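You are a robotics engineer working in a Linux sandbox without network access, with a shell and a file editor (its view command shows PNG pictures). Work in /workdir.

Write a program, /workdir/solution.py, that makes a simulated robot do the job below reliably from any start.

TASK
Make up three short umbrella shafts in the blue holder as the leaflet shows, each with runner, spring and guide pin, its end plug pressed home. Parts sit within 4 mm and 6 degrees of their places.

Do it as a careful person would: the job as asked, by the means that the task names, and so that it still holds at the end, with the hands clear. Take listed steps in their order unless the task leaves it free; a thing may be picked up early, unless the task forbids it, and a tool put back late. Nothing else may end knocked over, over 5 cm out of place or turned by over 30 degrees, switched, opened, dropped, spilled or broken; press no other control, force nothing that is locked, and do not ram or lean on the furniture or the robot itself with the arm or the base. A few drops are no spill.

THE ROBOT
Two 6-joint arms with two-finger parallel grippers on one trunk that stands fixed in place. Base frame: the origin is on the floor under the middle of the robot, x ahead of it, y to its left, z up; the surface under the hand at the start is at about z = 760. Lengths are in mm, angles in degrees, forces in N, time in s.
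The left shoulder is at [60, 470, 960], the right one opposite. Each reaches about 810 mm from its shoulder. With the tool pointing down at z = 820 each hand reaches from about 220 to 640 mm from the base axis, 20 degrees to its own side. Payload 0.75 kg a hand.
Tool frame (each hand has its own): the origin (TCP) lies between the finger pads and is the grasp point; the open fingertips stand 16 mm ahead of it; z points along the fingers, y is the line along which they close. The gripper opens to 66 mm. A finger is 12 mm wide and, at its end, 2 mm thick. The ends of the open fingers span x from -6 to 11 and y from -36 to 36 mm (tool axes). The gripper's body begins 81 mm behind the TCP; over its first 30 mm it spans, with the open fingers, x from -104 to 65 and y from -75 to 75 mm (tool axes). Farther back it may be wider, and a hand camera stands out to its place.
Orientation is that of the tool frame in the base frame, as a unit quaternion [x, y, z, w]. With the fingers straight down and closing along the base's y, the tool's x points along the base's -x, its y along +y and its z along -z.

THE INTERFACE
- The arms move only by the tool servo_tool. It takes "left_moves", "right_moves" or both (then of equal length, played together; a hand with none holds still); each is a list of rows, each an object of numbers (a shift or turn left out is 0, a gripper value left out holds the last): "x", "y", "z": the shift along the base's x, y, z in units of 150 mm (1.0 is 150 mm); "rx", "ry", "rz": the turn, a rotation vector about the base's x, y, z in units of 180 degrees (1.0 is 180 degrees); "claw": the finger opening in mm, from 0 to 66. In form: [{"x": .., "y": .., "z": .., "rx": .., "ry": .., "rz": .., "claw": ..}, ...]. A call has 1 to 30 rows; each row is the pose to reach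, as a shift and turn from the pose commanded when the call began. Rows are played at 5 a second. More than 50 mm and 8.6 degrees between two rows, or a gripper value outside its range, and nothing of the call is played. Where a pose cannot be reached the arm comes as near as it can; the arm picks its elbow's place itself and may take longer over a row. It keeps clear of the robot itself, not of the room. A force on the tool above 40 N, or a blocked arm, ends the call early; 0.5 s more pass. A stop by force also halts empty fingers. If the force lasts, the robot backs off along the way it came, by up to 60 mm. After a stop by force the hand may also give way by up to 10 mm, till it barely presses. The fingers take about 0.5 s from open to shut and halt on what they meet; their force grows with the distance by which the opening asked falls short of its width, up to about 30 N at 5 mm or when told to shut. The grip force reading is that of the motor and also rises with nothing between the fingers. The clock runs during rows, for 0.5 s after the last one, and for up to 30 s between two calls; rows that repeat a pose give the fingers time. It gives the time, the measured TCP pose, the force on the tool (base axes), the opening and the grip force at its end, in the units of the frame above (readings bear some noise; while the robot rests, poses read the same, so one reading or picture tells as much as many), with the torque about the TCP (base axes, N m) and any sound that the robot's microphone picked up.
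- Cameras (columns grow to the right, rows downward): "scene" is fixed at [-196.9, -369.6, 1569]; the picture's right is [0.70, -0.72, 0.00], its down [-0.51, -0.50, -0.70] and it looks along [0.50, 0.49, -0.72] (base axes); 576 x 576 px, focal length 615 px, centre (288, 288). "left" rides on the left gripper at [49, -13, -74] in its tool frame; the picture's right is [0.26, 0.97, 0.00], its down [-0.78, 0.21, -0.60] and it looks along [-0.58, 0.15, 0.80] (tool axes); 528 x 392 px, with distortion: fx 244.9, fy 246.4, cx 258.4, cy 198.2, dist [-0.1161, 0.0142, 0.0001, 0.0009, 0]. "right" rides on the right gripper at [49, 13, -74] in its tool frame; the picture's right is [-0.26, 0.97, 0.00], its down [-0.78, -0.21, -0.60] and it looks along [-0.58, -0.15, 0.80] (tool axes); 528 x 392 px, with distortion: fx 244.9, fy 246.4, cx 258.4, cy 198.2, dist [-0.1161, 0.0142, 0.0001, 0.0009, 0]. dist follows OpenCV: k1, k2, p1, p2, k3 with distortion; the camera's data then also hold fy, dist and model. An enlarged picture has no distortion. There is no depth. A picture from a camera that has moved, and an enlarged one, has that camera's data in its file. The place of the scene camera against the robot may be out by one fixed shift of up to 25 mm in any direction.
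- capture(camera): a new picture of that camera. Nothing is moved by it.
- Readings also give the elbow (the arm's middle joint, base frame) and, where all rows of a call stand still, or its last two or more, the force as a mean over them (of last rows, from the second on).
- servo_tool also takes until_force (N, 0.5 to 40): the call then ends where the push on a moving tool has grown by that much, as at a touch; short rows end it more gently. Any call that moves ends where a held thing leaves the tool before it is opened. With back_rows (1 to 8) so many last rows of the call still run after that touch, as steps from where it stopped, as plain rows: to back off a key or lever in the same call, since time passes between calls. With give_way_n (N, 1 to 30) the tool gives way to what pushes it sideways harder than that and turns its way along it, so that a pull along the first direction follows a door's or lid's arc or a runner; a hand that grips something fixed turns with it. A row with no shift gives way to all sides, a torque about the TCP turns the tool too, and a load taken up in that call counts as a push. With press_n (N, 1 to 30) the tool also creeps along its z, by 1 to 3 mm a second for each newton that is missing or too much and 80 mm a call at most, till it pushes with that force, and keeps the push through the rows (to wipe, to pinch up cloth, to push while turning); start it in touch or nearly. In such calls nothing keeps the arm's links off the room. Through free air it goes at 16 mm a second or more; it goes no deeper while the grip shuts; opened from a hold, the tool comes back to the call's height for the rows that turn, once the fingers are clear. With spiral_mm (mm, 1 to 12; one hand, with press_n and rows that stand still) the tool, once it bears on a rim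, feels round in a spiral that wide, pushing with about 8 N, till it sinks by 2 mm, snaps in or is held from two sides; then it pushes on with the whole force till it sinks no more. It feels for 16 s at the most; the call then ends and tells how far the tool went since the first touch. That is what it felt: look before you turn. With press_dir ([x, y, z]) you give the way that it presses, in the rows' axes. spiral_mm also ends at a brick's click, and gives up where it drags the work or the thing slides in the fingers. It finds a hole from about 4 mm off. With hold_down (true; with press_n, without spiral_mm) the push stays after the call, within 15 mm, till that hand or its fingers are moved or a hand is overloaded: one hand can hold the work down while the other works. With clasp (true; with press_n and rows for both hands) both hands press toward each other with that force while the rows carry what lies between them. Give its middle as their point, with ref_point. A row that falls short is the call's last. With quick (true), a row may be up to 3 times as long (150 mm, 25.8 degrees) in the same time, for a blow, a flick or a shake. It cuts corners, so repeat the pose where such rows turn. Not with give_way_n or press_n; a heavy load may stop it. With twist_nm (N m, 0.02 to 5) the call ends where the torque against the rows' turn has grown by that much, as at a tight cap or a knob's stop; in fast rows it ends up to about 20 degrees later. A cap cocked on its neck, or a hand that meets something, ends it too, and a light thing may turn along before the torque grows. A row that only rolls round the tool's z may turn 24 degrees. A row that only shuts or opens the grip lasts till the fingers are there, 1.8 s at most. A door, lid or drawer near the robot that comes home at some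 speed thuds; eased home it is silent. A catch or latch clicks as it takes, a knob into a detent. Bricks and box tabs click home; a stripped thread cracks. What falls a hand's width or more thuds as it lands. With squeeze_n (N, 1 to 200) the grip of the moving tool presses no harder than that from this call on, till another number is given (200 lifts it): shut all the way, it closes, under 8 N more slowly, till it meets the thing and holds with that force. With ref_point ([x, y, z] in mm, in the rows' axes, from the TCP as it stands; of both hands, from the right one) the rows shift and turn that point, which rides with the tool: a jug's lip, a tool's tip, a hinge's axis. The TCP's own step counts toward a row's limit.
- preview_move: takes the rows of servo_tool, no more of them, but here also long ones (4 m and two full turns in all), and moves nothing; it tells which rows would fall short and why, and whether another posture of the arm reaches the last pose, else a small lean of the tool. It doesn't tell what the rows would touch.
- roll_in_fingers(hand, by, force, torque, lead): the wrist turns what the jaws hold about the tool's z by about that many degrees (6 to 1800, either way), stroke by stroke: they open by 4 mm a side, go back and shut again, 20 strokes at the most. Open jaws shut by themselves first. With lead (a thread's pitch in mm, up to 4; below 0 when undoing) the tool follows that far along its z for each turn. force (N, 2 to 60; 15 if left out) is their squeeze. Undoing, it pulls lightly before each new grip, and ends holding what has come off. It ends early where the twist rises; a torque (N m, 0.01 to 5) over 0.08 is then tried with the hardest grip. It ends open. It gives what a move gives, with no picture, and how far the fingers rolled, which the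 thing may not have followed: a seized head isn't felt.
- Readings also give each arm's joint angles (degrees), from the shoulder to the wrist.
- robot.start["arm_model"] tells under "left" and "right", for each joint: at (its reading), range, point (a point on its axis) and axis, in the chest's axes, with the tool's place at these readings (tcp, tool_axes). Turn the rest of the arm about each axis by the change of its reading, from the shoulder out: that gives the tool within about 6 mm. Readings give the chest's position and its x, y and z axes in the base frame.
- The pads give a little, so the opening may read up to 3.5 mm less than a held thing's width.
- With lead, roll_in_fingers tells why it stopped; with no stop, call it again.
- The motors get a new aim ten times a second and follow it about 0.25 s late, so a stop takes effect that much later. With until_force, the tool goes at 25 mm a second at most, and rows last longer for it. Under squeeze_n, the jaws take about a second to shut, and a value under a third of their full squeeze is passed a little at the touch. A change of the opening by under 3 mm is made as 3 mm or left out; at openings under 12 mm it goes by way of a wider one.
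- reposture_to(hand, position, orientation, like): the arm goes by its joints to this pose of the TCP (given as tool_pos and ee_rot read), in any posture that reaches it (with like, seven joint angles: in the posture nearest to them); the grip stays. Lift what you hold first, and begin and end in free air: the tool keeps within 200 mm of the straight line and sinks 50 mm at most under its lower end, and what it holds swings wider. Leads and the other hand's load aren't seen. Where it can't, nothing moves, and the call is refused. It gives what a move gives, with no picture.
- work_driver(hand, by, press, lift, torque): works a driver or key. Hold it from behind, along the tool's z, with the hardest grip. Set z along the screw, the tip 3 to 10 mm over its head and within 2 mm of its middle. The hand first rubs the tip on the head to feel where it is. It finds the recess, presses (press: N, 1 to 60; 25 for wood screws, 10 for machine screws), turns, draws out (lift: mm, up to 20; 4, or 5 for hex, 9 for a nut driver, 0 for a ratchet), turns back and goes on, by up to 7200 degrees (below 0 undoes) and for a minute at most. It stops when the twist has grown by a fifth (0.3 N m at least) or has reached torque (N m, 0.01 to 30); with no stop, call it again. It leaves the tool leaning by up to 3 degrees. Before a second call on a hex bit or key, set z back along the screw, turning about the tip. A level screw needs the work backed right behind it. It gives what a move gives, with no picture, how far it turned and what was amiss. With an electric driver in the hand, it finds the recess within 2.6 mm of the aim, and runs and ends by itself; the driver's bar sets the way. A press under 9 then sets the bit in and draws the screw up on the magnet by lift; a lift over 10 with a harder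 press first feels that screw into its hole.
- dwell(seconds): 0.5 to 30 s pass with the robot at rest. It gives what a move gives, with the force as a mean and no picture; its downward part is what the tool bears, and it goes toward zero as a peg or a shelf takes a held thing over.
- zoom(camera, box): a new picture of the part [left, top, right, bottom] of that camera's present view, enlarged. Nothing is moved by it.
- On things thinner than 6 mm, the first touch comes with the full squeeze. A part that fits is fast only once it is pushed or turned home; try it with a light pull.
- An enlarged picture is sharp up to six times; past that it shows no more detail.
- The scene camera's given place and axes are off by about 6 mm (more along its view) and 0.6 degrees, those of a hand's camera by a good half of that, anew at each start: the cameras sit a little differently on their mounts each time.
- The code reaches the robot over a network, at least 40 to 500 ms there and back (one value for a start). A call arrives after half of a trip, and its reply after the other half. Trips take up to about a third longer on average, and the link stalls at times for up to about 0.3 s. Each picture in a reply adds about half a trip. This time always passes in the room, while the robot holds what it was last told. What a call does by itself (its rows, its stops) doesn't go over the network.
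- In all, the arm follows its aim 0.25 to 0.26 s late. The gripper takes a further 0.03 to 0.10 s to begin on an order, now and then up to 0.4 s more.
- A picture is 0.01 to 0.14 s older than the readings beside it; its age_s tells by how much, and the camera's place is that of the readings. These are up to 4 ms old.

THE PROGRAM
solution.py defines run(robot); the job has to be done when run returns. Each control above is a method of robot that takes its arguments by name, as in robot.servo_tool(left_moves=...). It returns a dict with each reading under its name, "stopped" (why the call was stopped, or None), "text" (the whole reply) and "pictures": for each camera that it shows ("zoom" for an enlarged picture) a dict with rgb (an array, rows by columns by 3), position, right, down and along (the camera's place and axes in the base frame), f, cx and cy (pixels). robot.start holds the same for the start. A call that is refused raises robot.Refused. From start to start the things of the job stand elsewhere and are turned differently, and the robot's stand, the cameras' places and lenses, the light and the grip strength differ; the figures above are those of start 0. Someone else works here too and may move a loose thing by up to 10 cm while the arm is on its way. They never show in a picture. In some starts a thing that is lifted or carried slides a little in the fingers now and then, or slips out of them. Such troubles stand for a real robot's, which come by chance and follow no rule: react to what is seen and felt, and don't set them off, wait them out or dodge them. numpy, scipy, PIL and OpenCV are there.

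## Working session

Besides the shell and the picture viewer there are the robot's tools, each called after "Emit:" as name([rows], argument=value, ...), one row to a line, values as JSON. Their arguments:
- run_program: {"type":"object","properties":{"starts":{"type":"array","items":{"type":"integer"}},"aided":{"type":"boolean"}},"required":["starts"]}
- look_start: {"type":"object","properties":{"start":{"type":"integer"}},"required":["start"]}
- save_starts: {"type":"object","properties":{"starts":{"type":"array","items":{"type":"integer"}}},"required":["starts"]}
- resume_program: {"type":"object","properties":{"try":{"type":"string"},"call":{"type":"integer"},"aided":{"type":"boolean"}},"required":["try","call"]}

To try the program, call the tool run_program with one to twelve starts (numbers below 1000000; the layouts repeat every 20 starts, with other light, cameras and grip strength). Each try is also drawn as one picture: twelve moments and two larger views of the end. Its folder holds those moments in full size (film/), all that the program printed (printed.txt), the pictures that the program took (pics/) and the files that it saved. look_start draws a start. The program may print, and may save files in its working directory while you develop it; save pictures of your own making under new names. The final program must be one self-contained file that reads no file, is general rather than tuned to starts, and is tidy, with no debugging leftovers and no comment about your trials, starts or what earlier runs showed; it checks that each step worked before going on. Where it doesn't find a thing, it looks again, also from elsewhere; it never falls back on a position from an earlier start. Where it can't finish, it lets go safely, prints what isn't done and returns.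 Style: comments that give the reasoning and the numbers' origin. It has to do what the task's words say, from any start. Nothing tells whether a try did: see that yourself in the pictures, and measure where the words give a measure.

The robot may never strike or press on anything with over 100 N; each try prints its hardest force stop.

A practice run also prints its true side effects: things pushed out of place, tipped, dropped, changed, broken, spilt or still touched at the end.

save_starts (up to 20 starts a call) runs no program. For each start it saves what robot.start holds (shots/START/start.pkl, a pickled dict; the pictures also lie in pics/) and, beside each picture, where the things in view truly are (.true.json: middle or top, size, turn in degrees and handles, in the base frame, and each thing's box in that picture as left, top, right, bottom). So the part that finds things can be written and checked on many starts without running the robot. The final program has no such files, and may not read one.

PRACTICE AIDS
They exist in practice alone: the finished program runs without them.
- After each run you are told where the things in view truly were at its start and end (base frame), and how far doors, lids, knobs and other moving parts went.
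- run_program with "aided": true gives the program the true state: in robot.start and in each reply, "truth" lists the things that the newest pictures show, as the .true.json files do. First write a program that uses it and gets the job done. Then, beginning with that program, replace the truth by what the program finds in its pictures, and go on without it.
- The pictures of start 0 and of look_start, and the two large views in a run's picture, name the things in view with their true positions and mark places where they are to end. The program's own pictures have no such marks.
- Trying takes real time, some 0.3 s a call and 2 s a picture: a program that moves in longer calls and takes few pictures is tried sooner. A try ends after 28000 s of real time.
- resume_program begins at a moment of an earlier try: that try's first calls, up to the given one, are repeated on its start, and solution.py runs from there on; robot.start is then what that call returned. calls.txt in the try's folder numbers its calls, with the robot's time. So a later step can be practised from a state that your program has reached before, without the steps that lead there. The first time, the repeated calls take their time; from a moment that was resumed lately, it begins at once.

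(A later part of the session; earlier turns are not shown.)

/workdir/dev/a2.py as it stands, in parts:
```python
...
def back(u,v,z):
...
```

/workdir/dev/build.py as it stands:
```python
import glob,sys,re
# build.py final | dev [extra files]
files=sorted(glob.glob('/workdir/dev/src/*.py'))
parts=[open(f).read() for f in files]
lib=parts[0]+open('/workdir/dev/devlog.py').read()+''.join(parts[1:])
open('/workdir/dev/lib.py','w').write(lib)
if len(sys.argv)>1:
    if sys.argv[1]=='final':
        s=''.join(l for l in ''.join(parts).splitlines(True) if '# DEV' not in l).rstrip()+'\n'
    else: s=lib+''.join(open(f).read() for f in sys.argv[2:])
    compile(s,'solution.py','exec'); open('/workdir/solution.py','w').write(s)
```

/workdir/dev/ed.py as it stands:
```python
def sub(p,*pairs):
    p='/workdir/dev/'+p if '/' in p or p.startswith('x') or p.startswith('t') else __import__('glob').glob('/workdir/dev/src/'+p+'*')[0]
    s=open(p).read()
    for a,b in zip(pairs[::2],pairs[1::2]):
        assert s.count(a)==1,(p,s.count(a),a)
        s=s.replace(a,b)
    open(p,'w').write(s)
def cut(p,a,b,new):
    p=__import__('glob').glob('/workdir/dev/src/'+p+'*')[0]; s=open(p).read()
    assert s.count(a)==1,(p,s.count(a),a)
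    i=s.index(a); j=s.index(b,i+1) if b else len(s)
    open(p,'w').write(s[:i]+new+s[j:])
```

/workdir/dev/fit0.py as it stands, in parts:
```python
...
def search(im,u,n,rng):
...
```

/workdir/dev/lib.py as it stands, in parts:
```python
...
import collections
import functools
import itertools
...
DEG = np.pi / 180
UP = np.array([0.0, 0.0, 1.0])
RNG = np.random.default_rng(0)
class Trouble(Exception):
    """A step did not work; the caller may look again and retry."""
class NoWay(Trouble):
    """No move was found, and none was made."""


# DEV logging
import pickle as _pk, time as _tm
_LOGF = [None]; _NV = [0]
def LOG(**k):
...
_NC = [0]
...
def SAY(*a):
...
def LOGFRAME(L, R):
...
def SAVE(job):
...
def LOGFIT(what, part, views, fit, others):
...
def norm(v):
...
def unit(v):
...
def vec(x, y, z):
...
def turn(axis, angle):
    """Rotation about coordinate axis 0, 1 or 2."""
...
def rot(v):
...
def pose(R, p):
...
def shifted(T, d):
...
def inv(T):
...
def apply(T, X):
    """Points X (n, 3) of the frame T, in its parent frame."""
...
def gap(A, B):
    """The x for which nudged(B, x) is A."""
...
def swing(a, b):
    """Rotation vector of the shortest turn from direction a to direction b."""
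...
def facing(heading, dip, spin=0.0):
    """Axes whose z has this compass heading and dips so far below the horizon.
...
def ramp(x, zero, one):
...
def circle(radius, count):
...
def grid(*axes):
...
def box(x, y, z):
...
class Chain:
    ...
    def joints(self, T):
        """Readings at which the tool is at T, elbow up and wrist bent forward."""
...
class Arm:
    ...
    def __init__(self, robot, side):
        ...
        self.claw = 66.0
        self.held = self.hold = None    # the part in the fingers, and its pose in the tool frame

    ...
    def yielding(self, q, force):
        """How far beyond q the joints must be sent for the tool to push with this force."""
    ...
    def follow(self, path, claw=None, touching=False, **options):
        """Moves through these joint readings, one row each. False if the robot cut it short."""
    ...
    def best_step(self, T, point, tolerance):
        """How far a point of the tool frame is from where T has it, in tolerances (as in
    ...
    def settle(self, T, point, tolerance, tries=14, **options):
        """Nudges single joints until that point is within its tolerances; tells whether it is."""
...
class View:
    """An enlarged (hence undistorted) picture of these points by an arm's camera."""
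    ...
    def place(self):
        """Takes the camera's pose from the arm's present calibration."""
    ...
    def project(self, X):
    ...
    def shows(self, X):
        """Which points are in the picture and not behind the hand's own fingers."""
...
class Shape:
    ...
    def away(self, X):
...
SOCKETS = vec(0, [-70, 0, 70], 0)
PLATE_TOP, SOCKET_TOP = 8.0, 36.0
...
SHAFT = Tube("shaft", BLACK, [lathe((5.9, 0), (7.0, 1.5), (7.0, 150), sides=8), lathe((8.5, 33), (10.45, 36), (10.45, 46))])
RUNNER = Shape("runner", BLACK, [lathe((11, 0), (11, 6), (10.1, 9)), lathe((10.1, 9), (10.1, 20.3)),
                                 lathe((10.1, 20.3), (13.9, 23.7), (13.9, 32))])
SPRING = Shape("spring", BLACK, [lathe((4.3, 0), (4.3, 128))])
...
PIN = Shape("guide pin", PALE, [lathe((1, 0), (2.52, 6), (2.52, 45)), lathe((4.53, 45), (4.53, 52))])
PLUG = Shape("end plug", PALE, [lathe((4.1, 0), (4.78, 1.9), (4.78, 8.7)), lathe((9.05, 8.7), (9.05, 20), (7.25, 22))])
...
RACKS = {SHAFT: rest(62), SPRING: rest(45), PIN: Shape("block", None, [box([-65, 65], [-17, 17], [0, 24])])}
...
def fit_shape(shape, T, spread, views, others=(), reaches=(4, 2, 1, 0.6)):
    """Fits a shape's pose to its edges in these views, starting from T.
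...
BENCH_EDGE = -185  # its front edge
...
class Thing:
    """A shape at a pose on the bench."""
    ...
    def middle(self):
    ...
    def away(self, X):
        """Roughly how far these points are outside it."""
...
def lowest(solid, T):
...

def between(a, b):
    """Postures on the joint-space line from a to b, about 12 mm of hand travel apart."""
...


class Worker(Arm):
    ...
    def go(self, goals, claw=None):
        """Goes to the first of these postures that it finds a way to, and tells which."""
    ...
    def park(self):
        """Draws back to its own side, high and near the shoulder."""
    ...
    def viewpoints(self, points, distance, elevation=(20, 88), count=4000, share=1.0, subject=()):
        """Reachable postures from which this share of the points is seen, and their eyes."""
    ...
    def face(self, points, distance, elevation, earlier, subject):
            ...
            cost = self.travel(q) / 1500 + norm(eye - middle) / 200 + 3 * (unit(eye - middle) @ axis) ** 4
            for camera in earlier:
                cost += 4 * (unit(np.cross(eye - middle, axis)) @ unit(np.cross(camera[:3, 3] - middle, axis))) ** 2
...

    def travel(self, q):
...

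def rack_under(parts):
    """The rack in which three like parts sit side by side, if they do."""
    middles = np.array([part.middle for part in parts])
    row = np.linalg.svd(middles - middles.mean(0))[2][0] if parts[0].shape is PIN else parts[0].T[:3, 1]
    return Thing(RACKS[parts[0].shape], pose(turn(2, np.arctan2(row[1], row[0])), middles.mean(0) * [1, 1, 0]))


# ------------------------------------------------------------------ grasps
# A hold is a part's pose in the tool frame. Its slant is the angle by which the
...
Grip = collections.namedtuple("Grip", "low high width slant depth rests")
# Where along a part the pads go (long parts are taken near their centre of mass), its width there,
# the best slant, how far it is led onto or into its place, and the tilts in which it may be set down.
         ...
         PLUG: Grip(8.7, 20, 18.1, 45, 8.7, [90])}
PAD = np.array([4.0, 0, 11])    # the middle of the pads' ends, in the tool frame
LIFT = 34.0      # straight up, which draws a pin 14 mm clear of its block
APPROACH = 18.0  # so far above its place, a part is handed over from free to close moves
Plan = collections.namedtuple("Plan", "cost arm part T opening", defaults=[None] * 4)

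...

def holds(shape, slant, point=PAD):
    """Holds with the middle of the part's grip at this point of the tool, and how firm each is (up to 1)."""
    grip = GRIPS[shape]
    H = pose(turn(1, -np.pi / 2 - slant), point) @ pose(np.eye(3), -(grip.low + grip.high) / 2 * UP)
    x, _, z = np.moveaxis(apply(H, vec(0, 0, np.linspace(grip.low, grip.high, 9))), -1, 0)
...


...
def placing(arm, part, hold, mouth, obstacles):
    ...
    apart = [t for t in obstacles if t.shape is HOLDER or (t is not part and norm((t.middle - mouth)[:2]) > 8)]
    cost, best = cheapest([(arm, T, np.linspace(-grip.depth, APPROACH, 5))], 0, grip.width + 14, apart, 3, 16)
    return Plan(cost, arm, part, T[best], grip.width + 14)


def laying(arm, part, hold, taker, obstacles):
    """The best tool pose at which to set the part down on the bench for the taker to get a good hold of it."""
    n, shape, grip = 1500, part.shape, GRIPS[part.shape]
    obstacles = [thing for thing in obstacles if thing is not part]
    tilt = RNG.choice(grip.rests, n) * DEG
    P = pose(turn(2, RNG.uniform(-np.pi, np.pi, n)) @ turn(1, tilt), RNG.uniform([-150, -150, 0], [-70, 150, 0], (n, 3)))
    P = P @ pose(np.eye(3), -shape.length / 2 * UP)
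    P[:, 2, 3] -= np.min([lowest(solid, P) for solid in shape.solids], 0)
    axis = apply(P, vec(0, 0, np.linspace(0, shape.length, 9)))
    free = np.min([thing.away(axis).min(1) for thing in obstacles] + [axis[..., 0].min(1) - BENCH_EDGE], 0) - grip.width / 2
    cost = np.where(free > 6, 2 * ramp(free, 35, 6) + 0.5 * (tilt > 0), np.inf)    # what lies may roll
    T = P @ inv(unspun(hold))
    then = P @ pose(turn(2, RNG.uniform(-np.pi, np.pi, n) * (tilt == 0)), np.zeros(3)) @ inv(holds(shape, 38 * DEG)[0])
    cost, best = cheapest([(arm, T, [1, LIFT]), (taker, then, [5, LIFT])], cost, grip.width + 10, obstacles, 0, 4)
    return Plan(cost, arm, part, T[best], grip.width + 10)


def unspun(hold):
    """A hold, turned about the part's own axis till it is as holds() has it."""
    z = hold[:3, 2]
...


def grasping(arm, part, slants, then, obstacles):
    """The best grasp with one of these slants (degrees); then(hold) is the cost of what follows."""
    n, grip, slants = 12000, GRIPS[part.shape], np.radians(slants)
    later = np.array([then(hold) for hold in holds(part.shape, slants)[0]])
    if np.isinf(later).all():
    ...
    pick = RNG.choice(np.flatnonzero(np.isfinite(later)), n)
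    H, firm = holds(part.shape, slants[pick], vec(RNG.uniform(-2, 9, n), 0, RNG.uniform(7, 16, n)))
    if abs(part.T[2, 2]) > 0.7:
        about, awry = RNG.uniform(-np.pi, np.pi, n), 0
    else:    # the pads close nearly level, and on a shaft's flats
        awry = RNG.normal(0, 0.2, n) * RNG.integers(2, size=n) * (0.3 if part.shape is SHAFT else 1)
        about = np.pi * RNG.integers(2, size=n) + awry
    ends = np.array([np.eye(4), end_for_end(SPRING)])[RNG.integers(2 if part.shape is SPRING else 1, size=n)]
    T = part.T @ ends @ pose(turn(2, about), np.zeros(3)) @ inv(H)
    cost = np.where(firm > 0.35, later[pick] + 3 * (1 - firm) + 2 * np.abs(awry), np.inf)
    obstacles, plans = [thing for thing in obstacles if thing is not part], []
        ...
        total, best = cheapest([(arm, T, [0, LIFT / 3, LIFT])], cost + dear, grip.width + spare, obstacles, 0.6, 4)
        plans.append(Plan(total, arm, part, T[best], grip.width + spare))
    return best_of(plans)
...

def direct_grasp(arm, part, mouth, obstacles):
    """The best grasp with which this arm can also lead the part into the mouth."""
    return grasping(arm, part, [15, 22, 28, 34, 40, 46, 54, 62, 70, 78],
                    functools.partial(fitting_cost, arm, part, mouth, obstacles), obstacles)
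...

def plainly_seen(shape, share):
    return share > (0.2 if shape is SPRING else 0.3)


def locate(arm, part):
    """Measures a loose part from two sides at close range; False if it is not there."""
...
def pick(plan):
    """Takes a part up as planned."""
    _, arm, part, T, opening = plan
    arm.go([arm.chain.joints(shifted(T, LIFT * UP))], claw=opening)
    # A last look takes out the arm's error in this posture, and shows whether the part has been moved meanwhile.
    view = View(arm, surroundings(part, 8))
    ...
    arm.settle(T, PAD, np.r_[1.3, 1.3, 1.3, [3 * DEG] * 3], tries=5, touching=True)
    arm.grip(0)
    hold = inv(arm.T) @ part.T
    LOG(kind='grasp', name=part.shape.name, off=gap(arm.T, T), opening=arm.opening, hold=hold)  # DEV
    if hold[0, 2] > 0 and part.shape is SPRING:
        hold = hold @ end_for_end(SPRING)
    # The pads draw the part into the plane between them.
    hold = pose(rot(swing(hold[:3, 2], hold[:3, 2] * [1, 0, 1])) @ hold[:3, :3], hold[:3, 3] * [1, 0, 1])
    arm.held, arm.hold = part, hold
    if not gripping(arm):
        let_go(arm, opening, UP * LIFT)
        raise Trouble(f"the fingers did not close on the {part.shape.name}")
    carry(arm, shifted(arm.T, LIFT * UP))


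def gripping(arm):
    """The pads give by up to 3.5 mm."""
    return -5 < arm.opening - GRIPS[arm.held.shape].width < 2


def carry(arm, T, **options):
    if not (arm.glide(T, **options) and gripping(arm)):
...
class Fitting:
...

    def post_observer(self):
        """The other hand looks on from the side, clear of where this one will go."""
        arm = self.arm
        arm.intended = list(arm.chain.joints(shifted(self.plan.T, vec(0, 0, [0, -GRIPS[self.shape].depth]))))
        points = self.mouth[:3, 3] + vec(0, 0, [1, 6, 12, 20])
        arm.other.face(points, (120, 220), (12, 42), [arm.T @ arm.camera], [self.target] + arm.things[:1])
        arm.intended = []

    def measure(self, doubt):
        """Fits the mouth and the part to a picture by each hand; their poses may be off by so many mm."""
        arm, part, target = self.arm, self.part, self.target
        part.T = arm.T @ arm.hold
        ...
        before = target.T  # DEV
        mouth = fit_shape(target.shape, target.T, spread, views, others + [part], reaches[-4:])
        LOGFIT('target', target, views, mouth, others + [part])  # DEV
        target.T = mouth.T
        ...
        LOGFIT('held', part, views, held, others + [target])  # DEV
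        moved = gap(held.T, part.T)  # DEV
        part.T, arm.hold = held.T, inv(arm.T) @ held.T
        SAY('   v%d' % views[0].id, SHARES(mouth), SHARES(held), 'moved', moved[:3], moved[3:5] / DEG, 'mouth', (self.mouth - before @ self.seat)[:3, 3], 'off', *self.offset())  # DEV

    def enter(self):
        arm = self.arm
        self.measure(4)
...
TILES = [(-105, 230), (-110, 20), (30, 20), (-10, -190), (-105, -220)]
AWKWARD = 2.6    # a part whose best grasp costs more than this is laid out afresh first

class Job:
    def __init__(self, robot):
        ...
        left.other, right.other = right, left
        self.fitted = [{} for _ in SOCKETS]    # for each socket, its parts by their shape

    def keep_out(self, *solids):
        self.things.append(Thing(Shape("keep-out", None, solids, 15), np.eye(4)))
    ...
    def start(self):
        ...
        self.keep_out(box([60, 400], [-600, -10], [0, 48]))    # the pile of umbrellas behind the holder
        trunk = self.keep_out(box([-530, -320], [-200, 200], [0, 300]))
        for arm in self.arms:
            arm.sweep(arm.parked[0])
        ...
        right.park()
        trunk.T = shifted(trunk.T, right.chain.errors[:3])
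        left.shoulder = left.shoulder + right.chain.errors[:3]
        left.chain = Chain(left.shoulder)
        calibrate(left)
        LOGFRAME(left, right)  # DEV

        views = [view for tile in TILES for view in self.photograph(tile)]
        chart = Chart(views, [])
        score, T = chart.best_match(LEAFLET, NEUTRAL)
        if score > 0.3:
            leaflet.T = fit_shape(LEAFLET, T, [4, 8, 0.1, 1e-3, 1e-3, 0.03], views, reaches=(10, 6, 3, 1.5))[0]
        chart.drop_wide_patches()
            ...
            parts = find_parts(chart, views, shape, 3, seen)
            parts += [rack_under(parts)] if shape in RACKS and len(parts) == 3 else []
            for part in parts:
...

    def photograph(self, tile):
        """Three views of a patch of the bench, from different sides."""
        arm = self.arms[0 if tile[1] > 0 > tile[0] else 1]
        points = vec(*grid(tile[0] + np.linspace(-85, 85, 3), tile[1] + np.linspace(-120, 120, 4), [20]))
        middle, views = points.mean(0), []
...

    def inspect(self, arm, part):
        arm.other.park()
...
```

View /tmp/a.png

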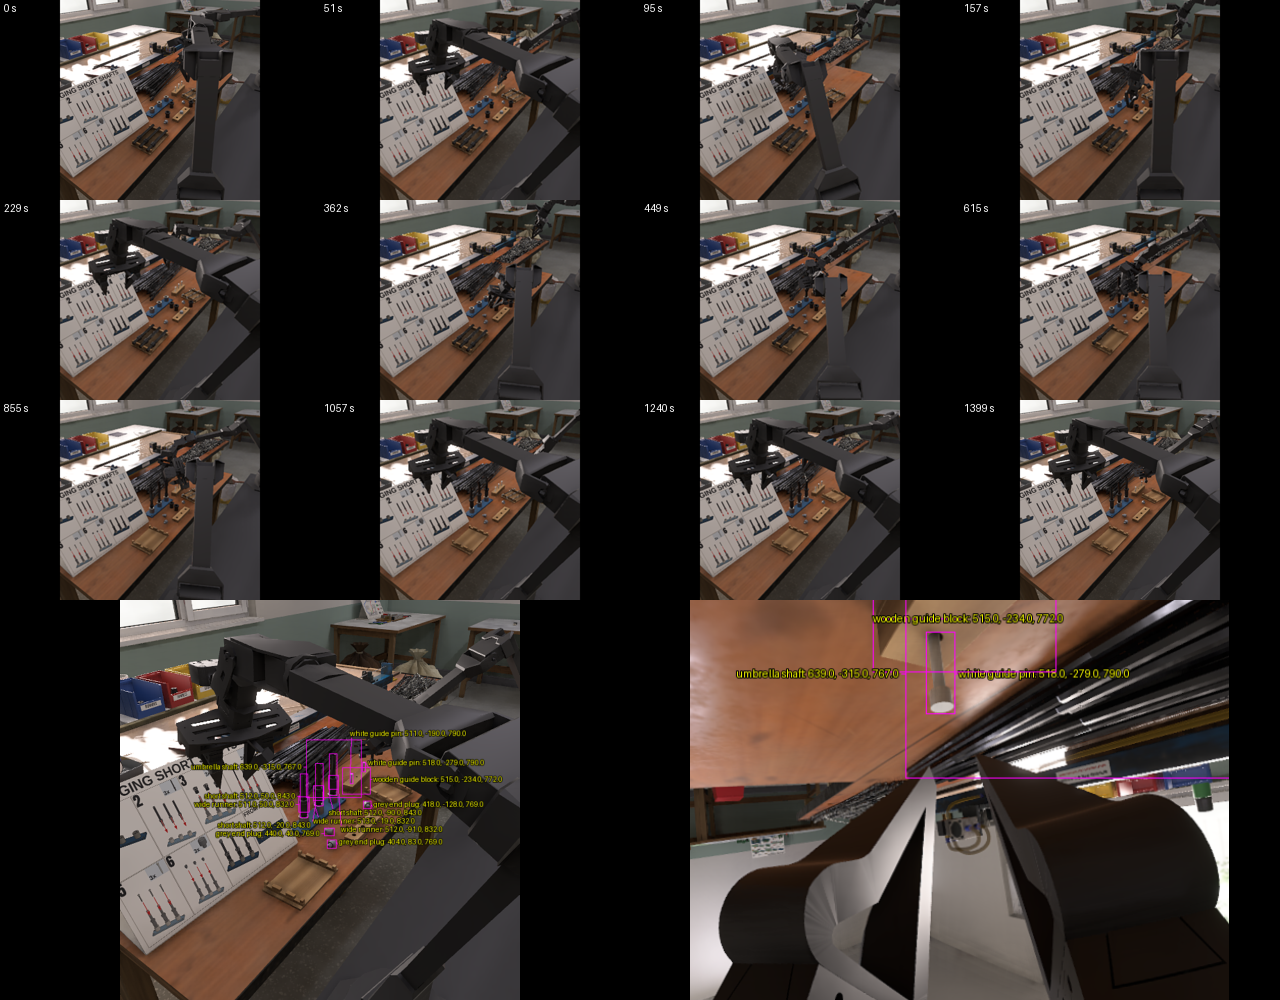

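```bash
cd /workdir/dev; python3 - <<'EOF'
from ed import *
cut('55','# Where along a part','PAD = ','''# Where along a part the pads go (long parts are taken near their centre of mass), its width there, the best
# slant, how far it is led onto or into its place, and the tilts in which it may be set down, with their costs.
GRIPS = {SHAFT: Grip(56, 72, 13, 38, 28, {92: 4}), RUNNER: Grip(23.7, 32, 27.8, 50, 102, {0: 0, 84: 1, 180: 5}),
         SPRING: Grip(60, 76, 8.6, 38, 57, {90: 4}), PIN: Grip(45, 52, 9.1, 50, 38, {87: 4}),
         PLUG: Grip(8.7, 20, 18.1, 45, 8.7, {90: 0, 180: 5})}
''')
sub('55','''def holds(shape, slant, point=PAD):''','''def grip_of(part):
    """What stands on its head is taken by its narrow end."""
    grip = GRIPS[part.shape]
    if part.T[2, 2] < -0.7 and part.shape in (RUNNER, PLUG):
        return grip._replace(low=0, high=8, width=22 if part.shape is RUNNER else 9.6)
    return grip


def holds(grip, slant, point=PAD):''','''    grip = GRIPS[shape]
    H = pose''','    H = pose',
'''    cost, best = cheapest([(arm, T, np.linspace(-grip.depth, APPROACH, 5))], 0, grip''','''    cost = along_the_row(mouth - (T @ arm.camera)[:, :3, 3])
    cost, best = cheapest([(arm, T, np.linspace(-grip.depth, APPROACH, 5))], cost, grip''',
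'''12000, GRIPS[part.shape], np.radians(slants)
    later = np.array([then(hold) for hold in holds(part.shape, slants)[0]])''','''12000, grip_of(part), np.radians(slants)
    from_above = np.abs(np.arcsin(np.sin(slants)) - np.arcsin(part.T[2, 2].clip(-1, 1))) < 80 * DEG
    later = np.array([then(hold) if able else np.inf for hold, able in zip(holds(grip, slants)[0], from_above)])''',
'holds(part.shape, slants[pick]','holds(grip, slants[pick]',
'''    if abs(part.T[2, 2]) > 0.7:
        about, awry = RNG.uniform(-np.pi, np.pi, n), 0
    else:    # the pads close nearly level, and on a shaft's flats
        awry = RNG.normal(0, 0.2, n) * RNG.integers(2, size=n) * (0.3 if part.shape is SHAFT else 1)
        about = np.pi * RNG.integers(2, size=n) + awry
''','''    # The pads close nearly level, and on a shaft's flats.
    scatter = 0.06 if part.shape is SHAFT else 0.25 + 3 * part.T[2, 2] ** 4
    about = np.pi * RNG.integers(2, size=n) + RNG.normal(0, scatter, n) * RNG.random(n)
''','2 * np.abs(awry)','2 * np.abs(T[:, 2, 1])')
cut('55','def laying(','def unspun','''def laying(arm, part, hold, taker, obstacles):
    """The best tool pose at which to set the part down on the bench for the taker to get a good hold of it."""
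    n, shape, grip = 5000, part.shape, GRIPS[part.shape]
    obstacles = [thing for thing in obstacles if thing is not part]
    tilt, cost = RNG.choice(list(grip.rests.items()), n).T
    P = pose(turn(2, RNG.uniform(-np.pi, np.pi, n)) @ turn(1, tilt * DEG), RNG.uniform([-145, -150, 0], [-70, 150, 0], (n, 3)))
    P = P @ pose(np.eye(3), -shape.length / 2 * UP)
    P[:, 2, 3] -= np.min([lowest(solid, P) for solid in shape.solids], 0)
    axis = apply(P, vec(0, 0, np.linspace(0, shape.length, int(shape.length / 15) + 2)))
    free = np.min([thing.away(axis).min(1) for thing in obstacles] + [axis[..., 0].min(1) - BENCH_EDGE], 0) - grip.width / 2
    cost = np.where(free > 6, cost + 2 * ramp(free, 35, 6), np.inf)
    T = P @ inv(unspun(hold))
    spin = pose(turn(2, RNG.uniform(-np.pi, np.pi, n) * (tilt % 180 == 0)), np.zeros(3))
    then = P @ spin @ inv(holds(grip, np.where(tilt == 180, -140, 36) * DEG)[0])
    cost, best = cheapest([(arm, T, [2, LIFT]), (taker, then, [6, LIFT])], cost, grip.width + 10, obstacles, 0, 4)
    return Plan(cost, arm, part, T[best], grip.width + 10)


''')
sub('55','def direct_grasp(','''def shifting_grasp(arm, part, taker, later):
    """The best grasp with which to lay the part out afresh, given the obstacles that there will be later."""
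    return grasping(arm, part, [-147, -140, -110, -80, -50, -20, 0, 20, 40, 55, 70, 85, 110, 160, 180],
                    lambda hold: laying(arm, part, hold, taker, later).cost, arm.things)


def direct_grasp(''')
sub('40','def between(a, b):','''def along_the_row(sight):
    """The cost of a line of sight that has the shafts one behind the other, black on black."""
    return ramp(np.abs(unit(sight[..., :2])[..., 0]), 0.45, 0.2)


def between(a, b):''',
'''            for camera in earlier:''','''            cost += along_the_row(eye - middle) * (middle[2] > 100)
            for camera in earlier:''')
cut('60','def plainly_seen','def locate','''def plainly_seen(shape, share):
    return share > (0.25 if shape is SPRING else 0.4)


''')
cut('60','    arm.grip(0)\n    hold','def carry','''    arm.grip(0)
    hold = inv(arm.T) @ part.T
    LOG(kind='grasp', name=part.shape.name, off=gap(arm.T, T), opening=arm.opening, hold=hold)  # DEV
    if hold[0, 2] > 0 and part.shape is SPRING:
        hold = hold @ end_for_end(SPRING)
    # The pads draw the part into the plane between them.
    hold = pose(rot(swing(hold[:3, 2], hold[:3, 2] * [1, 0, 1])) @ hold[:3, :3], hold[:3, 3] * [1, 0, 1])
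    arm.held, arm.hold, arm.pinch = part, hold, arm.opening
    if not -5 < arm.opening - grip_of(part).width < 2:    # the pads give by up to 3.5 mm
        let_go(arm, opening, UP * LIFT)
        raise Trouble(f"the fingers did not close on the {part.shape.name}")
    carry(arm, shifted(arm.T, LIFT * UP))


def gripping(arm):
    return arm.opening > arm.pinch / 3


''')
cut('60','    def post_observer','    def measure','''    def post_observer(self):
        """The other hand looks on from the side, clear of where this one will go."""
        arm, depth = self.arm, GRIPS[self.shape].depth
        arm.intended = list(arm.chain.joints(shifted(self.plan.T, np.array([0 * UP, -depth * UP, self.retreat() - depth * UP]))))
        try:
            arm.other.face(self.mouth[:3, 3] + vec(0, 0, [1, 6, 12, 20]), (120, 220), (16, 42),
                           [arm.T @ arm.camera], [self.target] + arm.things[:1])
        finally:
            arm.intended = []

''')
sub('60','''        mouth = fit_shape(target.shape, target.T, spread, views, others + [part], reaches[-4:])
''','''        spins = np.radians([0, 15, -15] if target.shape is SHAFT and doubt > 2 else [0])
        mouth = max((fit_shape(target.shape, T, spread, views, others + [part], reaches[-4:])
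                     for T in target.T @ pose(turn(2, spins), np.zeros(3))), key=lambda fit: fit.support)
''','''        moved = gap(held.T, part.T)  # DEV
''','''        moved = gap(held.T, part.T)
''',''' 'off', *self.offset())  # DEV
''',''' 'off', *self.offset())  # DEV
        sure = all(hits.sum() > 10 and hits.mean() > 0.25 for hits in mouth.hits + held.hits)
        return norm(moved[:3]) if sure else np.inf
''','their poses may be off by so many mm."""','''their poses may be off by so many mm.
        Tells how far off the part was, or infinity unless both pictures show both."""''')
cut('60','    def enter(self)',None,'''    def take_aim(self):
        """Measures until two looks agree; if they do not, from another side."""
        for attempt in range(9):
            if attempt % 3 == 0:
                self.post_observer()
                self.measure(4)
            carry(self.arm, self.lined_up(2 * self.HOVER))
            if self.measure(2.5) < 1.5:
                return
        raise Trouble(f"the {self.shape.name} is not seen clearly enough in the hand")

    def poke(self):
        """One try; tells whether the part has entered."""
        arm, tip = self.arm, self.arm.hold[:3, 3]
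        ok = arm.settle(self.lined_up(self.HOVER), tip, self.TOLERANCE)
        SAY('   settled', ok, *self.offset())  # DEV
        arm.follow([arm.q + arm.best_step(self.lined_up(-self.POKE), tip, self.TOLERANCE * [1, 1, 0.5, 1, 1, 1])[1]], touching=True)
        SAY('   poked', *self.offset())  # DEV
        if not gripping(arm):
            raise Trouble(f"the {self.shape.name} slipped")
        if self.measure(1.5) > 1.5:
            self.measure(4)
        aside, height = self.offset()
        if height < -2.5 and norm(aside) < 3:
            return True
        carry(arm, shifted(arm.T, UP * (self.HOVER + 1 - height)), touching=True)
        return False

    def enter(self):
        for _ in range(3):
            self.take_aim()
            if any(self.poke() for _ in range(5)):
                return
        raise Trouble(f"the {self.shape.name} does not go in")

    def lead(self):
        """Goes down in short stages, as the soft arm presses with about 1 N for each mm that it is held up."""
        arm, depth, snags = self.arm, GRIPS[self.shape].depth, 0
        while (height := self.offset()[1]) > (2.5 if snags < 2 else 7) - depth:
            goal = max(height - 15, -depth)
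            carry(arm, self.lined_up(goal), step=3, touching=True)
            SAY('   led', *self.offset(), arm.force)  # DEV
            if self.offset()[1] > (height + goal) / 2:    # at a ledge in the runner, or on the spring's end
                snags += 1
                if snags > 8:
                    raise Trouble(f"the {self.shape.name} sticks")
                if self.offset()[1] > 7 - depth:
                    carry(arm, shifted(self.lined_up(self.offset()[1] + 3), RNG.normal(0, 0.2 * snags, 3)), touching=True)

    def withdraw(self):
        if gripping(self.arm) and norm(self.offset()[0]) < 12:
            carry(self.arm, shifted(self.arm.T, UP * (APPROACH - self.offset()[1])), step=3, touching=True)

    def push(self):
        arm = self.arm
        for force in (5, 10, 15, 20, 25, 30, 35):
            q = arm.chain.joints(self.lined_up(self.offset()[1]))
            ok = arm.follow(np.linspace(arm.q, q + arm.yielding(q, -force * UP), 5)[1:], touching=True)
            SAY('   push', force, ok, *self.offset(), arm.force, arm.opening)
            if not ok: break
            self.measure(1.5)
        arm.follow([arm.q], touching=True)
        self.measure(1.5)

    def retreat(self):
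        return 10 * UP - 26 * unit(self.plan.T[:3, 2] * [1, 1, 0])

    def leave(self):
        let_go(self.arm, self.plan.opening, self.retreat())


''')
sub('20',"        self.held = self.hold = None    # the part in the fingers, and its pose in the tool frame","        self.held = self.hold = self.pinch = None    # the part in the fingers, its pose in the tool frame, its width")
cut('50','def rack_under',None,'''def rack_under(parts):
    """The rack in which like parts sit side by side; the surest part comes first."""
    middles = np.array([part.middle for part in parts if norm(part.middle - parts[0].middle) < 100])
    row = np.linalg.svd(middles - middles.mean(0))[2][0] if parts[0].shape is PIN else parts[0].T[:3, 1]
    return Thing(RACKS[parts[0].shape], pose(turn(2, np.arctan2(row[1], row[0])), middles.mean(0) * [1, 1, 0]))


''')
sub('70','''        trunk = self.keep_out(box([-530, -320], [-200, 200], [0, 300]))
''','','''        trunk.T = shifted(trunk.T, right.chain.errors[:3])
''','','''        LOGFRAME(left, right)  # DEV
''','''        LOGFRAME(left, right)  # DEV
        # The robot keeps its hands off its own platform, up to 110 mm ahead of the shoulders and as far below them.
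        a, b = left.chain.base[:3, 3], right.chain.base[:3, 3]
        self.keep_out(box([40, 110], [-600, 600], [-200, -108])).T = pose(rot(swing([0, 1, 0], a - b)), (a + b) / 2)
''',"shape in RACKS and len(parts) == 3","shape in RACKS and parts","reaches=(10, 6, 3, 1.5))[0]","reaches=(10, 6, 3, 1.5)).T",
"AWKWARD = 2.6    # a part whose best grasp costs more than this is laid out afresh first","OUTER_TILES = [(-100, -100), (-100, 130), (100, 60), (-100, 340), (-80, -340)]\nAWKWARD = 2.6    # a part whose best grasp costs more than this may be better laid out afresh first",
"        arm = self.arms[0 if tile[1] > 0 > tile[0] else 1]\n","        arm = self.nearest_arm(tile)\n",
"    def photograph(",'''    def nearest_arm(self, place):
        """The leaflet is in the left arm's way to the back."""
        return self.arms[0 if place[1] > (40 if place[0] > 0 else 0) else 1]

    def photograph(''')
cut('70','    def inspect(',None,'''    def search(self, shape):
        """Looks for a part that has been moved, has fallen or was not found, first near where it was missed."""
        near = np.clip(self.missed[:2], [-110, -300], [60, 300])
        for tile in [near] + 2 * sorted(TILES + OUTER_TILES, key=lambda tile: norm(tile - near)):
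            with contextlib.suppress(NoWay):
                views = self.photograph(tile)
                known = [thing for thing in self.things if thing.shape.name != "keep-out"]
                chart = Chart(views, [])
                chart.drop_wide_patches()
                for thing in known:
                    chart.erase(thing, 4 if thing.shape in GRIPS else 1)
                for part in find_parts(chart, views, shape, 2, known):
                    if locate(views[0].arm, part) and all(norm(part.middle - t.middle) > 8 for t in known if t.shape in GRIPS):
                        SAY('found', shape.name, part.middle, part.T[:3, 2])  # DEV
                        return self.things.append(part)
        raise Missing(f"a {shape.name} is nowhere to be seen")

    def forget(self, part, place):
        self.things.remove(part)
        self.missed = place

    def present(self, part, k, obstacles, arm):
        """Has a close look at a part and, if it lies awkwardly for socket k, lays it out afresh. Gives its grasp."""
        mouth, later = self.mouth(part.shape, k), self.with_shafts()
        for _ in range(4):
            arm.other.park()
            if not locate(arm, part):
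                self.forget(part, part.middle)
                raise Trouble(f"a {part.shape.name} is not where it was last seen")
            grasp = best_of(direct_grasp(hand, part, mouth, obstacles) for hand in self.arms)
            SAY('present', part.shape.name, k, part.middle, part.T[:3, 2], grasp.cost, grasp.arm and grasp.arm.side)  # DEV
            if grasp.cost < AWKWARD:
                return grasp
            good = holds(GRIPS[part.shape], 36 * DEG)[0]
            taker = best_of(placing(hand, part, good, mouth, later) for hand in self.arms).arm
            shift = best_of(shifting_grasp(hand, part, taker, later) for hand in self.arms)
            SAY('  shift', shift.cost)  # DEV
            if grasp.cost < shift.cost + 1.5:    # handling it twice has its risks too
                return grasp
            if np.isfinite(shift.cost):
                arm = shift.arm
                pick(shift)
                set_down(arm, taker, later)
        raise Trouble(f"no good hold of a {part.shape.name} was found")

    def prepare(self):
        """Lays out runners and plugs that lie awkwardly, while no shaft stands in the way."""
        for shape in (RUNNER, PLUG):
            done = []

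            def step():
                self.complete(shape)
                later = [t for t in self.with_shafts() if shape is RUNNER or t.shape is not RUNNER]
                for part in self.loose(shape):
                    if part not in done:
                        done.append(part)
                        if all(direct_grasp(arm, part, self.mouth(shape, 1), later).cost > AWKWARD for arm in self.arms):
                            self.present(part, 1, later, self.nearest_arm(part.middle))

            self.persist(step)

    def complete(self, shape):
        """Sees to it that the places of all parts of this kind are known."""
        while len(self.loose(shape)) < sum(shape not in parts for parts in self.fitted):
            self.search(shape)

    def fetch(self, shape, k):
        """Picks up the handiest part for socket k, and gives the arm that holds it."""
        self.complete(shape)
        parts = RNG.permutation(self.loose(shape))
        rough = best_of(direct_grasp(arm, part, self.mouth(shape, k), self.things) for part in parts for arm in self.arms)
        part, arm = (rough.part, rough.arm) if np.isfinite(rough.cost) else (parts[0], self.nearest_arm(parts[0].middle))
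        grasp = self.present(part, k, self.things, arm)
        pick(grasp)
        return grasp.arm

    def fit(self, shape, k):
        arm = self.fetch(shape, k)
        part, fitting = arm.held, Fitting(arm, SOCKETS[k], self.fitted[k].get(SHAFT))
        fitting.approach()
        try:
            fitting.enter()
            fitting.push() if shape is PLUG else fitting.lead()
        except Trouble:
            fitting.withdraw()
            raise
        fitting.leave()
        for hand in self.arms: LOG(kind='tag', tag='after '+shape.name, view=View(hand, apply(fitting.mouth, vec(*grid([-25, 25], [-25, 25], [-110 if shape is RUNNER else -25, 30])))).id)  # DEV
        self.fitted[k][shape] = part
        if shape is SHAFT:
            part.T = pose(np.eye(3), SOCKETS[k] + PLATE_TOP * UP)
        if shape in (SPRING, PIN):
            self.things.remove(part)
        if shape in (SPRING, PIN) or (shape is RUNNER and k == 1):
            arm.other.park()
            m = fitting.mouth[:3, 3]
            q, eye = arm.viewpoints(m + circle(8, 4), (125, 190), (74, 88), 8000, subject=[fitting.target])
            with contextlib.suppress(NoWay):
                arm.go_best(q, norm(eye - m) / 200 + arm.travel(q) / 1500)
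                LOG(kind='tag', tag='peek '+shape.name, view=View(arm, m + circle(12, 4)).id, T=fitting.target.T)

    def empty_hands(self):
        for arm in self.arms:
            if arm.held:
                arm.grip(0)
                if gripping(arm):
                    arm.other.park()
                    set_down(arm, arm, self.things)
                else:
                    self.forget(arm.held, arm.T[:3, 3])
                    arm.held = None

    def persist(self, step, *arguments):
        """Takes a step, again and again from its beginning if something goes wrong."""
        for attempts_left in reversed(range(8)):
            try:
                self.empty_hands()
                SAVE(self)  # DEV
                return step(*arguments)
            except Trouble as trouble:
                SAY('TROUBLE', trouble)  # DEV
                if isinstance(trouble, Missing) or not attempts_left:
                    raise
                print(f"Trying again: {trouble}.")


''')
sub('70',"by their shape\n","by their shape\n        self.missed = np.zeros(3)              # where a part was last missed\n")
sub('60',"    _, arm, part, T, opening = plan\n","    _, arm, part, T, opening = plan\n    arm.other.park()\n")
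sub('00','import functools','import contextlib\nimport functools','''and none was made."""
''','''and none was made."""


class Missing(Trouble):
    """A part was looked for everywhere in vain."""
''')
EOF
cat > t8.py <<'EOF'
from off import *
for r in sys.argv[1:]:
    th=offthings(r); A=offarms(load(r),th); t=time.time()
    job=Job.__new__(Job); job.things=th; job.arms=A; job.fitted=[{},{},{}]; job.keep_out(box([60,400],[-600,-10],[0,48]))
    a, b = A[0].chain.base[:3, 3], A[1].chain.base[:3, 3]
    job.keep_out(box([40, 110], [-600, 600], [-200, -108])).T = pose(rot(swing([0, 1, 0], a - b)), (a + b) / 2)
    for part in job.loose(RUNNER)+job.loose(PLUG):
      for it in range(2):
        later = [t for t in job.with_shafts() if part.shape is RUNNER or t.shape is not RUNNER]
        c=[direct_grasp(arm, part, job.mouth(part.shape, 1), later).cost for arm in A]
        if min(c)>AWKWARD:
            t=time.time()
            later, good = job.with_shafts(), holds(GRIPS[part.shape], 38 * DEG)[0]
            taker = best_of(placing(arm, part, good, job.mouth(part.shape, 1), later) for arm in A).arm
            b=best_of(shifting_grasp(arm, part, taker, later) for arm in A); print(r,part.shape.name[-4:],part.middle.round(),'%.1f'%part.T[2,2],'%.1f %.1f'%(min(c),b.cost),end=' ')
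            if b.cost+1.5<min(c):
                hold=inv(b.T)@part.T; l=laying(b.arm,part,hold,taker,later); part.T=levelled(l.T@hold); print('slant %.0f'%slant_of(hold),'->%.1f'%l.cost,end=' ')
            else: print(); break
            print('%.0fs'%(time.time()-t),flush=True)
        else: break
EOF
cat > x5.py <<'EOF'
def run(robot):
    import traceback
    LOG(kind='start', start={k: v for k, v in robot.start.items() if k != 'pictures'})
    job = Job(robot); job.start(); SAY('started')
    try:
        job.prepare()
        for shape in GRIPS:
            for k in range(3):
                job.persist(job.fit, shape, k)
    except Exception as e:
        SAY(traceback.format_exc()); print('END', _NC[0], repr(e))
EOF
(timeout 550 python3 t8.py 14_20 14_21 14_22 7_3 14_24 14_25 > /tmp/o1 2>&1 &
sleep 2; timeout 550 python3 t8.py 14_26 14_27 14_28 14_30 14_31 7_12 > /tmp/o2 2>&1; wait); cat /tmp/o1 /tmp/o2
```

```text
14_20 plug [-148.   90.    9.] -0.0 3.3 1.8 slant 180 ->1.0 4s
14_20 plug [-105.  -26.    9.] 0.0 5.6 4.4 
14_21 nner [58. 26. 15.] 1.0 inf 0.3 slant 40 ->1.7 3s
14_21 plug [-61.  44.  10.] 0.0 3.8 1.0 slant 20 ->0.2 4s
14_21 plug [-71.   4.  10.] -0.0 6.9 0.9 slant -0 ->0.7 4s
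14_21 plug [-46. -70.  12.] -1.0 inf 2.8 slant -147 ->3.0 2s
7_3 plug [-143.    3.   26.] -1.0 inf 2.2 slant -147 ->3.3 2s
7_3 plug [-78. -97.  10.] -0.0 inf 1.5 slant 20 ->1.3 5s
14_24 plug [-66. 137.  10.] -0.0 inf 1.1 slant 180 ->0.2 6s
14_25 plug [-148.   64.   24.] -1.0 inf 4.0 slant -147 ->2.7 4s
14_26 nner [58. 41. 16.] 1.0 4.9 0.4 slant 110 ->0.3 3s
14_26 plug [-80. -45.  13.] -1.0 inf 3.6 slant -147 ->3.1 3s
14_27 nner [66. 84. 16.] 1.0 inf 0.5 slant 55 ->0.7 3s
14_27 plug [-57.  41.   9.] 0.0 inf 1.1 slant -0 ->0.5 5s
14_27 plug [ -84. -116.   10.] 0.0 3.7 2.3 
14_30 nner [73. 66. 15.] 1.0 4.4 1.2 slant 70 ->1.2 3s
14_30 plug [-12. -48.  23.] 0.6 inf inf 
14_31 nner [39. 91. 16.] 1.0 inf 0.1 slant 40 ->0.2 3s
14_31 nner [  -3. -114.   17.] -1.0 inf 4.3 slant -147 ->3.1 4s
14_31 plug [-125.  -73.   10.] 0.0 inf 0.7 slant -0 ->0.3 5s
14_31 plug [-124.   77.    9.] 0.0 inf 1.5 slant 160 ->0.8 5s
7_12 plug [-94.   8.   9.] 0.1 inf 1.7 slant 160 ->2.1 6s
7_12 plug [  2. 130.   9.] 0.1 inf 4.7 slant -20 ->1.5 7s
```

```bash
cd /workdir/dev; python3 - <<'EOF'
from off import *
L=load('14_30'); th=offthings('14_30'); p=min((t for t in th if t.shape is PLUG),key=lambda t:abs(t.middle[0])); ims=[]
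print([(n,x) for n,x in truth(L) if 'plug' in n])
for v in tagged(L,'survey'):
    if v.shows(p.middle[None])[0]:
        u=v.project(p.middle).astype(int); im=np.pad(canvas(v,4,.7),((160,160),(160,160),(0,0))); ims.append(im[u[1]*4+40:u[1]*4+280,u[0]*4+40:u[0]*4+280])
mont(ims[:6],6)
EOF
```

```text
[('grey end plug', array([-16.68, -46.01,  17.  ])), ('grey end plug', array([-163.93,   -0.81,   18.  ])), ('grey end plug', array([-124.27, -121.6 ,    9.  ]))]
```

View /tmp/a.png

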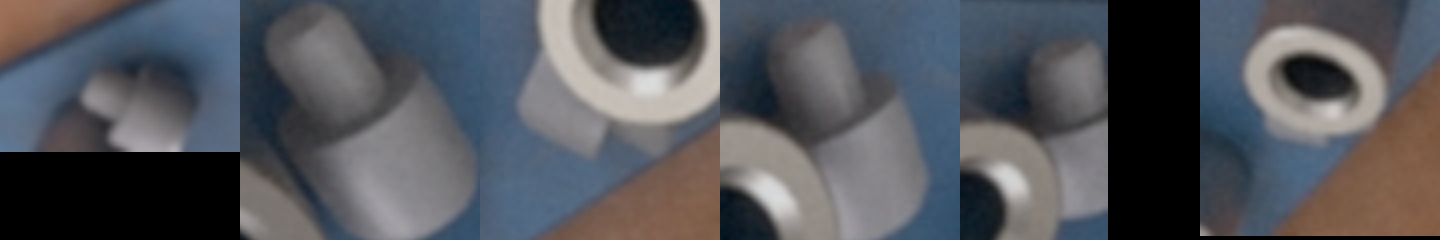

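```bash
cd /workdir/dev; python3 - <<'EOF'
from ed import *
cut('55','def grip_of(part)','def holds(','')
sub('55','def grasping(arm, part, slants, then','def grasping(arm, part, grip, slants, then','n, grip, slants = 12000, grip_of(part), np.radians(slants)','n, slants = 12000, np.radians(slants)',
'"cost arm part T opening", defaults=[None] * 4)','"cost arm part T opening width", defaults=[None] * 5)','T[best], grip.width + spare))','T[best], grip.width + spare, grip.width))',
'grasping(arm, part, [15,','grasping(arm, part, GRIPS[part.shape], [15,',
'''    return grasping(arm, part, [-147, -140, -110, -80, -50, -20, 0, 20, 40, 55, 70, 85, 110, 160, 180],
                    lambda hold: laying(arm, part, hold, taker, later).cost, arm.things)
''','''    grips = [GRIPS[part.shape]]
    if part.shape in NARROW_ENDS:
        grips.append(grips[0]._replace(low=0, high=7, width=NARROW_ENDS[part.shape]))
    return best_of(grasping(arm, part, grip, [-147, -140, -110, -80, -50, -20, 0, 20, 40, 55, 70, 85, 110, 160, 180],
                            lambda hold: laying(arm, part, hold, taker, later).cost + 0.5 * k, arm.things)
                   for k, grip in enumerate(grips))
''','PAD = np.array','NARROW_ENDS = {RUNNER: 22, PLUG: 9.6}    # widths by which these can be taken just to move them\nPAD = np.array')
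sub('60','_, arm, part, T, opening = plan','_, arm, part, T, opening, width = plan','grip_of(part).width','width',
'''    LOGFIT('locate\'''','''    if fit.share < 0.75 and part.shape in NARROW_ENDS:    # from afar, a stubby part's direction can be mistaken
        ways = pose(facing(*np.radians([[0, 45, 90, 135, 0], [0, 0, 0, 0, 90]])), part.middle)
        fit = max([fit] + [fit_either_way(part.shape, shifted(T, -T[:3, 2] * part.shape.length / 2), views, others)
                           for T in ways], key=lambda fit: fit.support)
    LOGFIT('locate\'''')
EOF
python3 build.py dev x5.py
```

```text
(no output)
```

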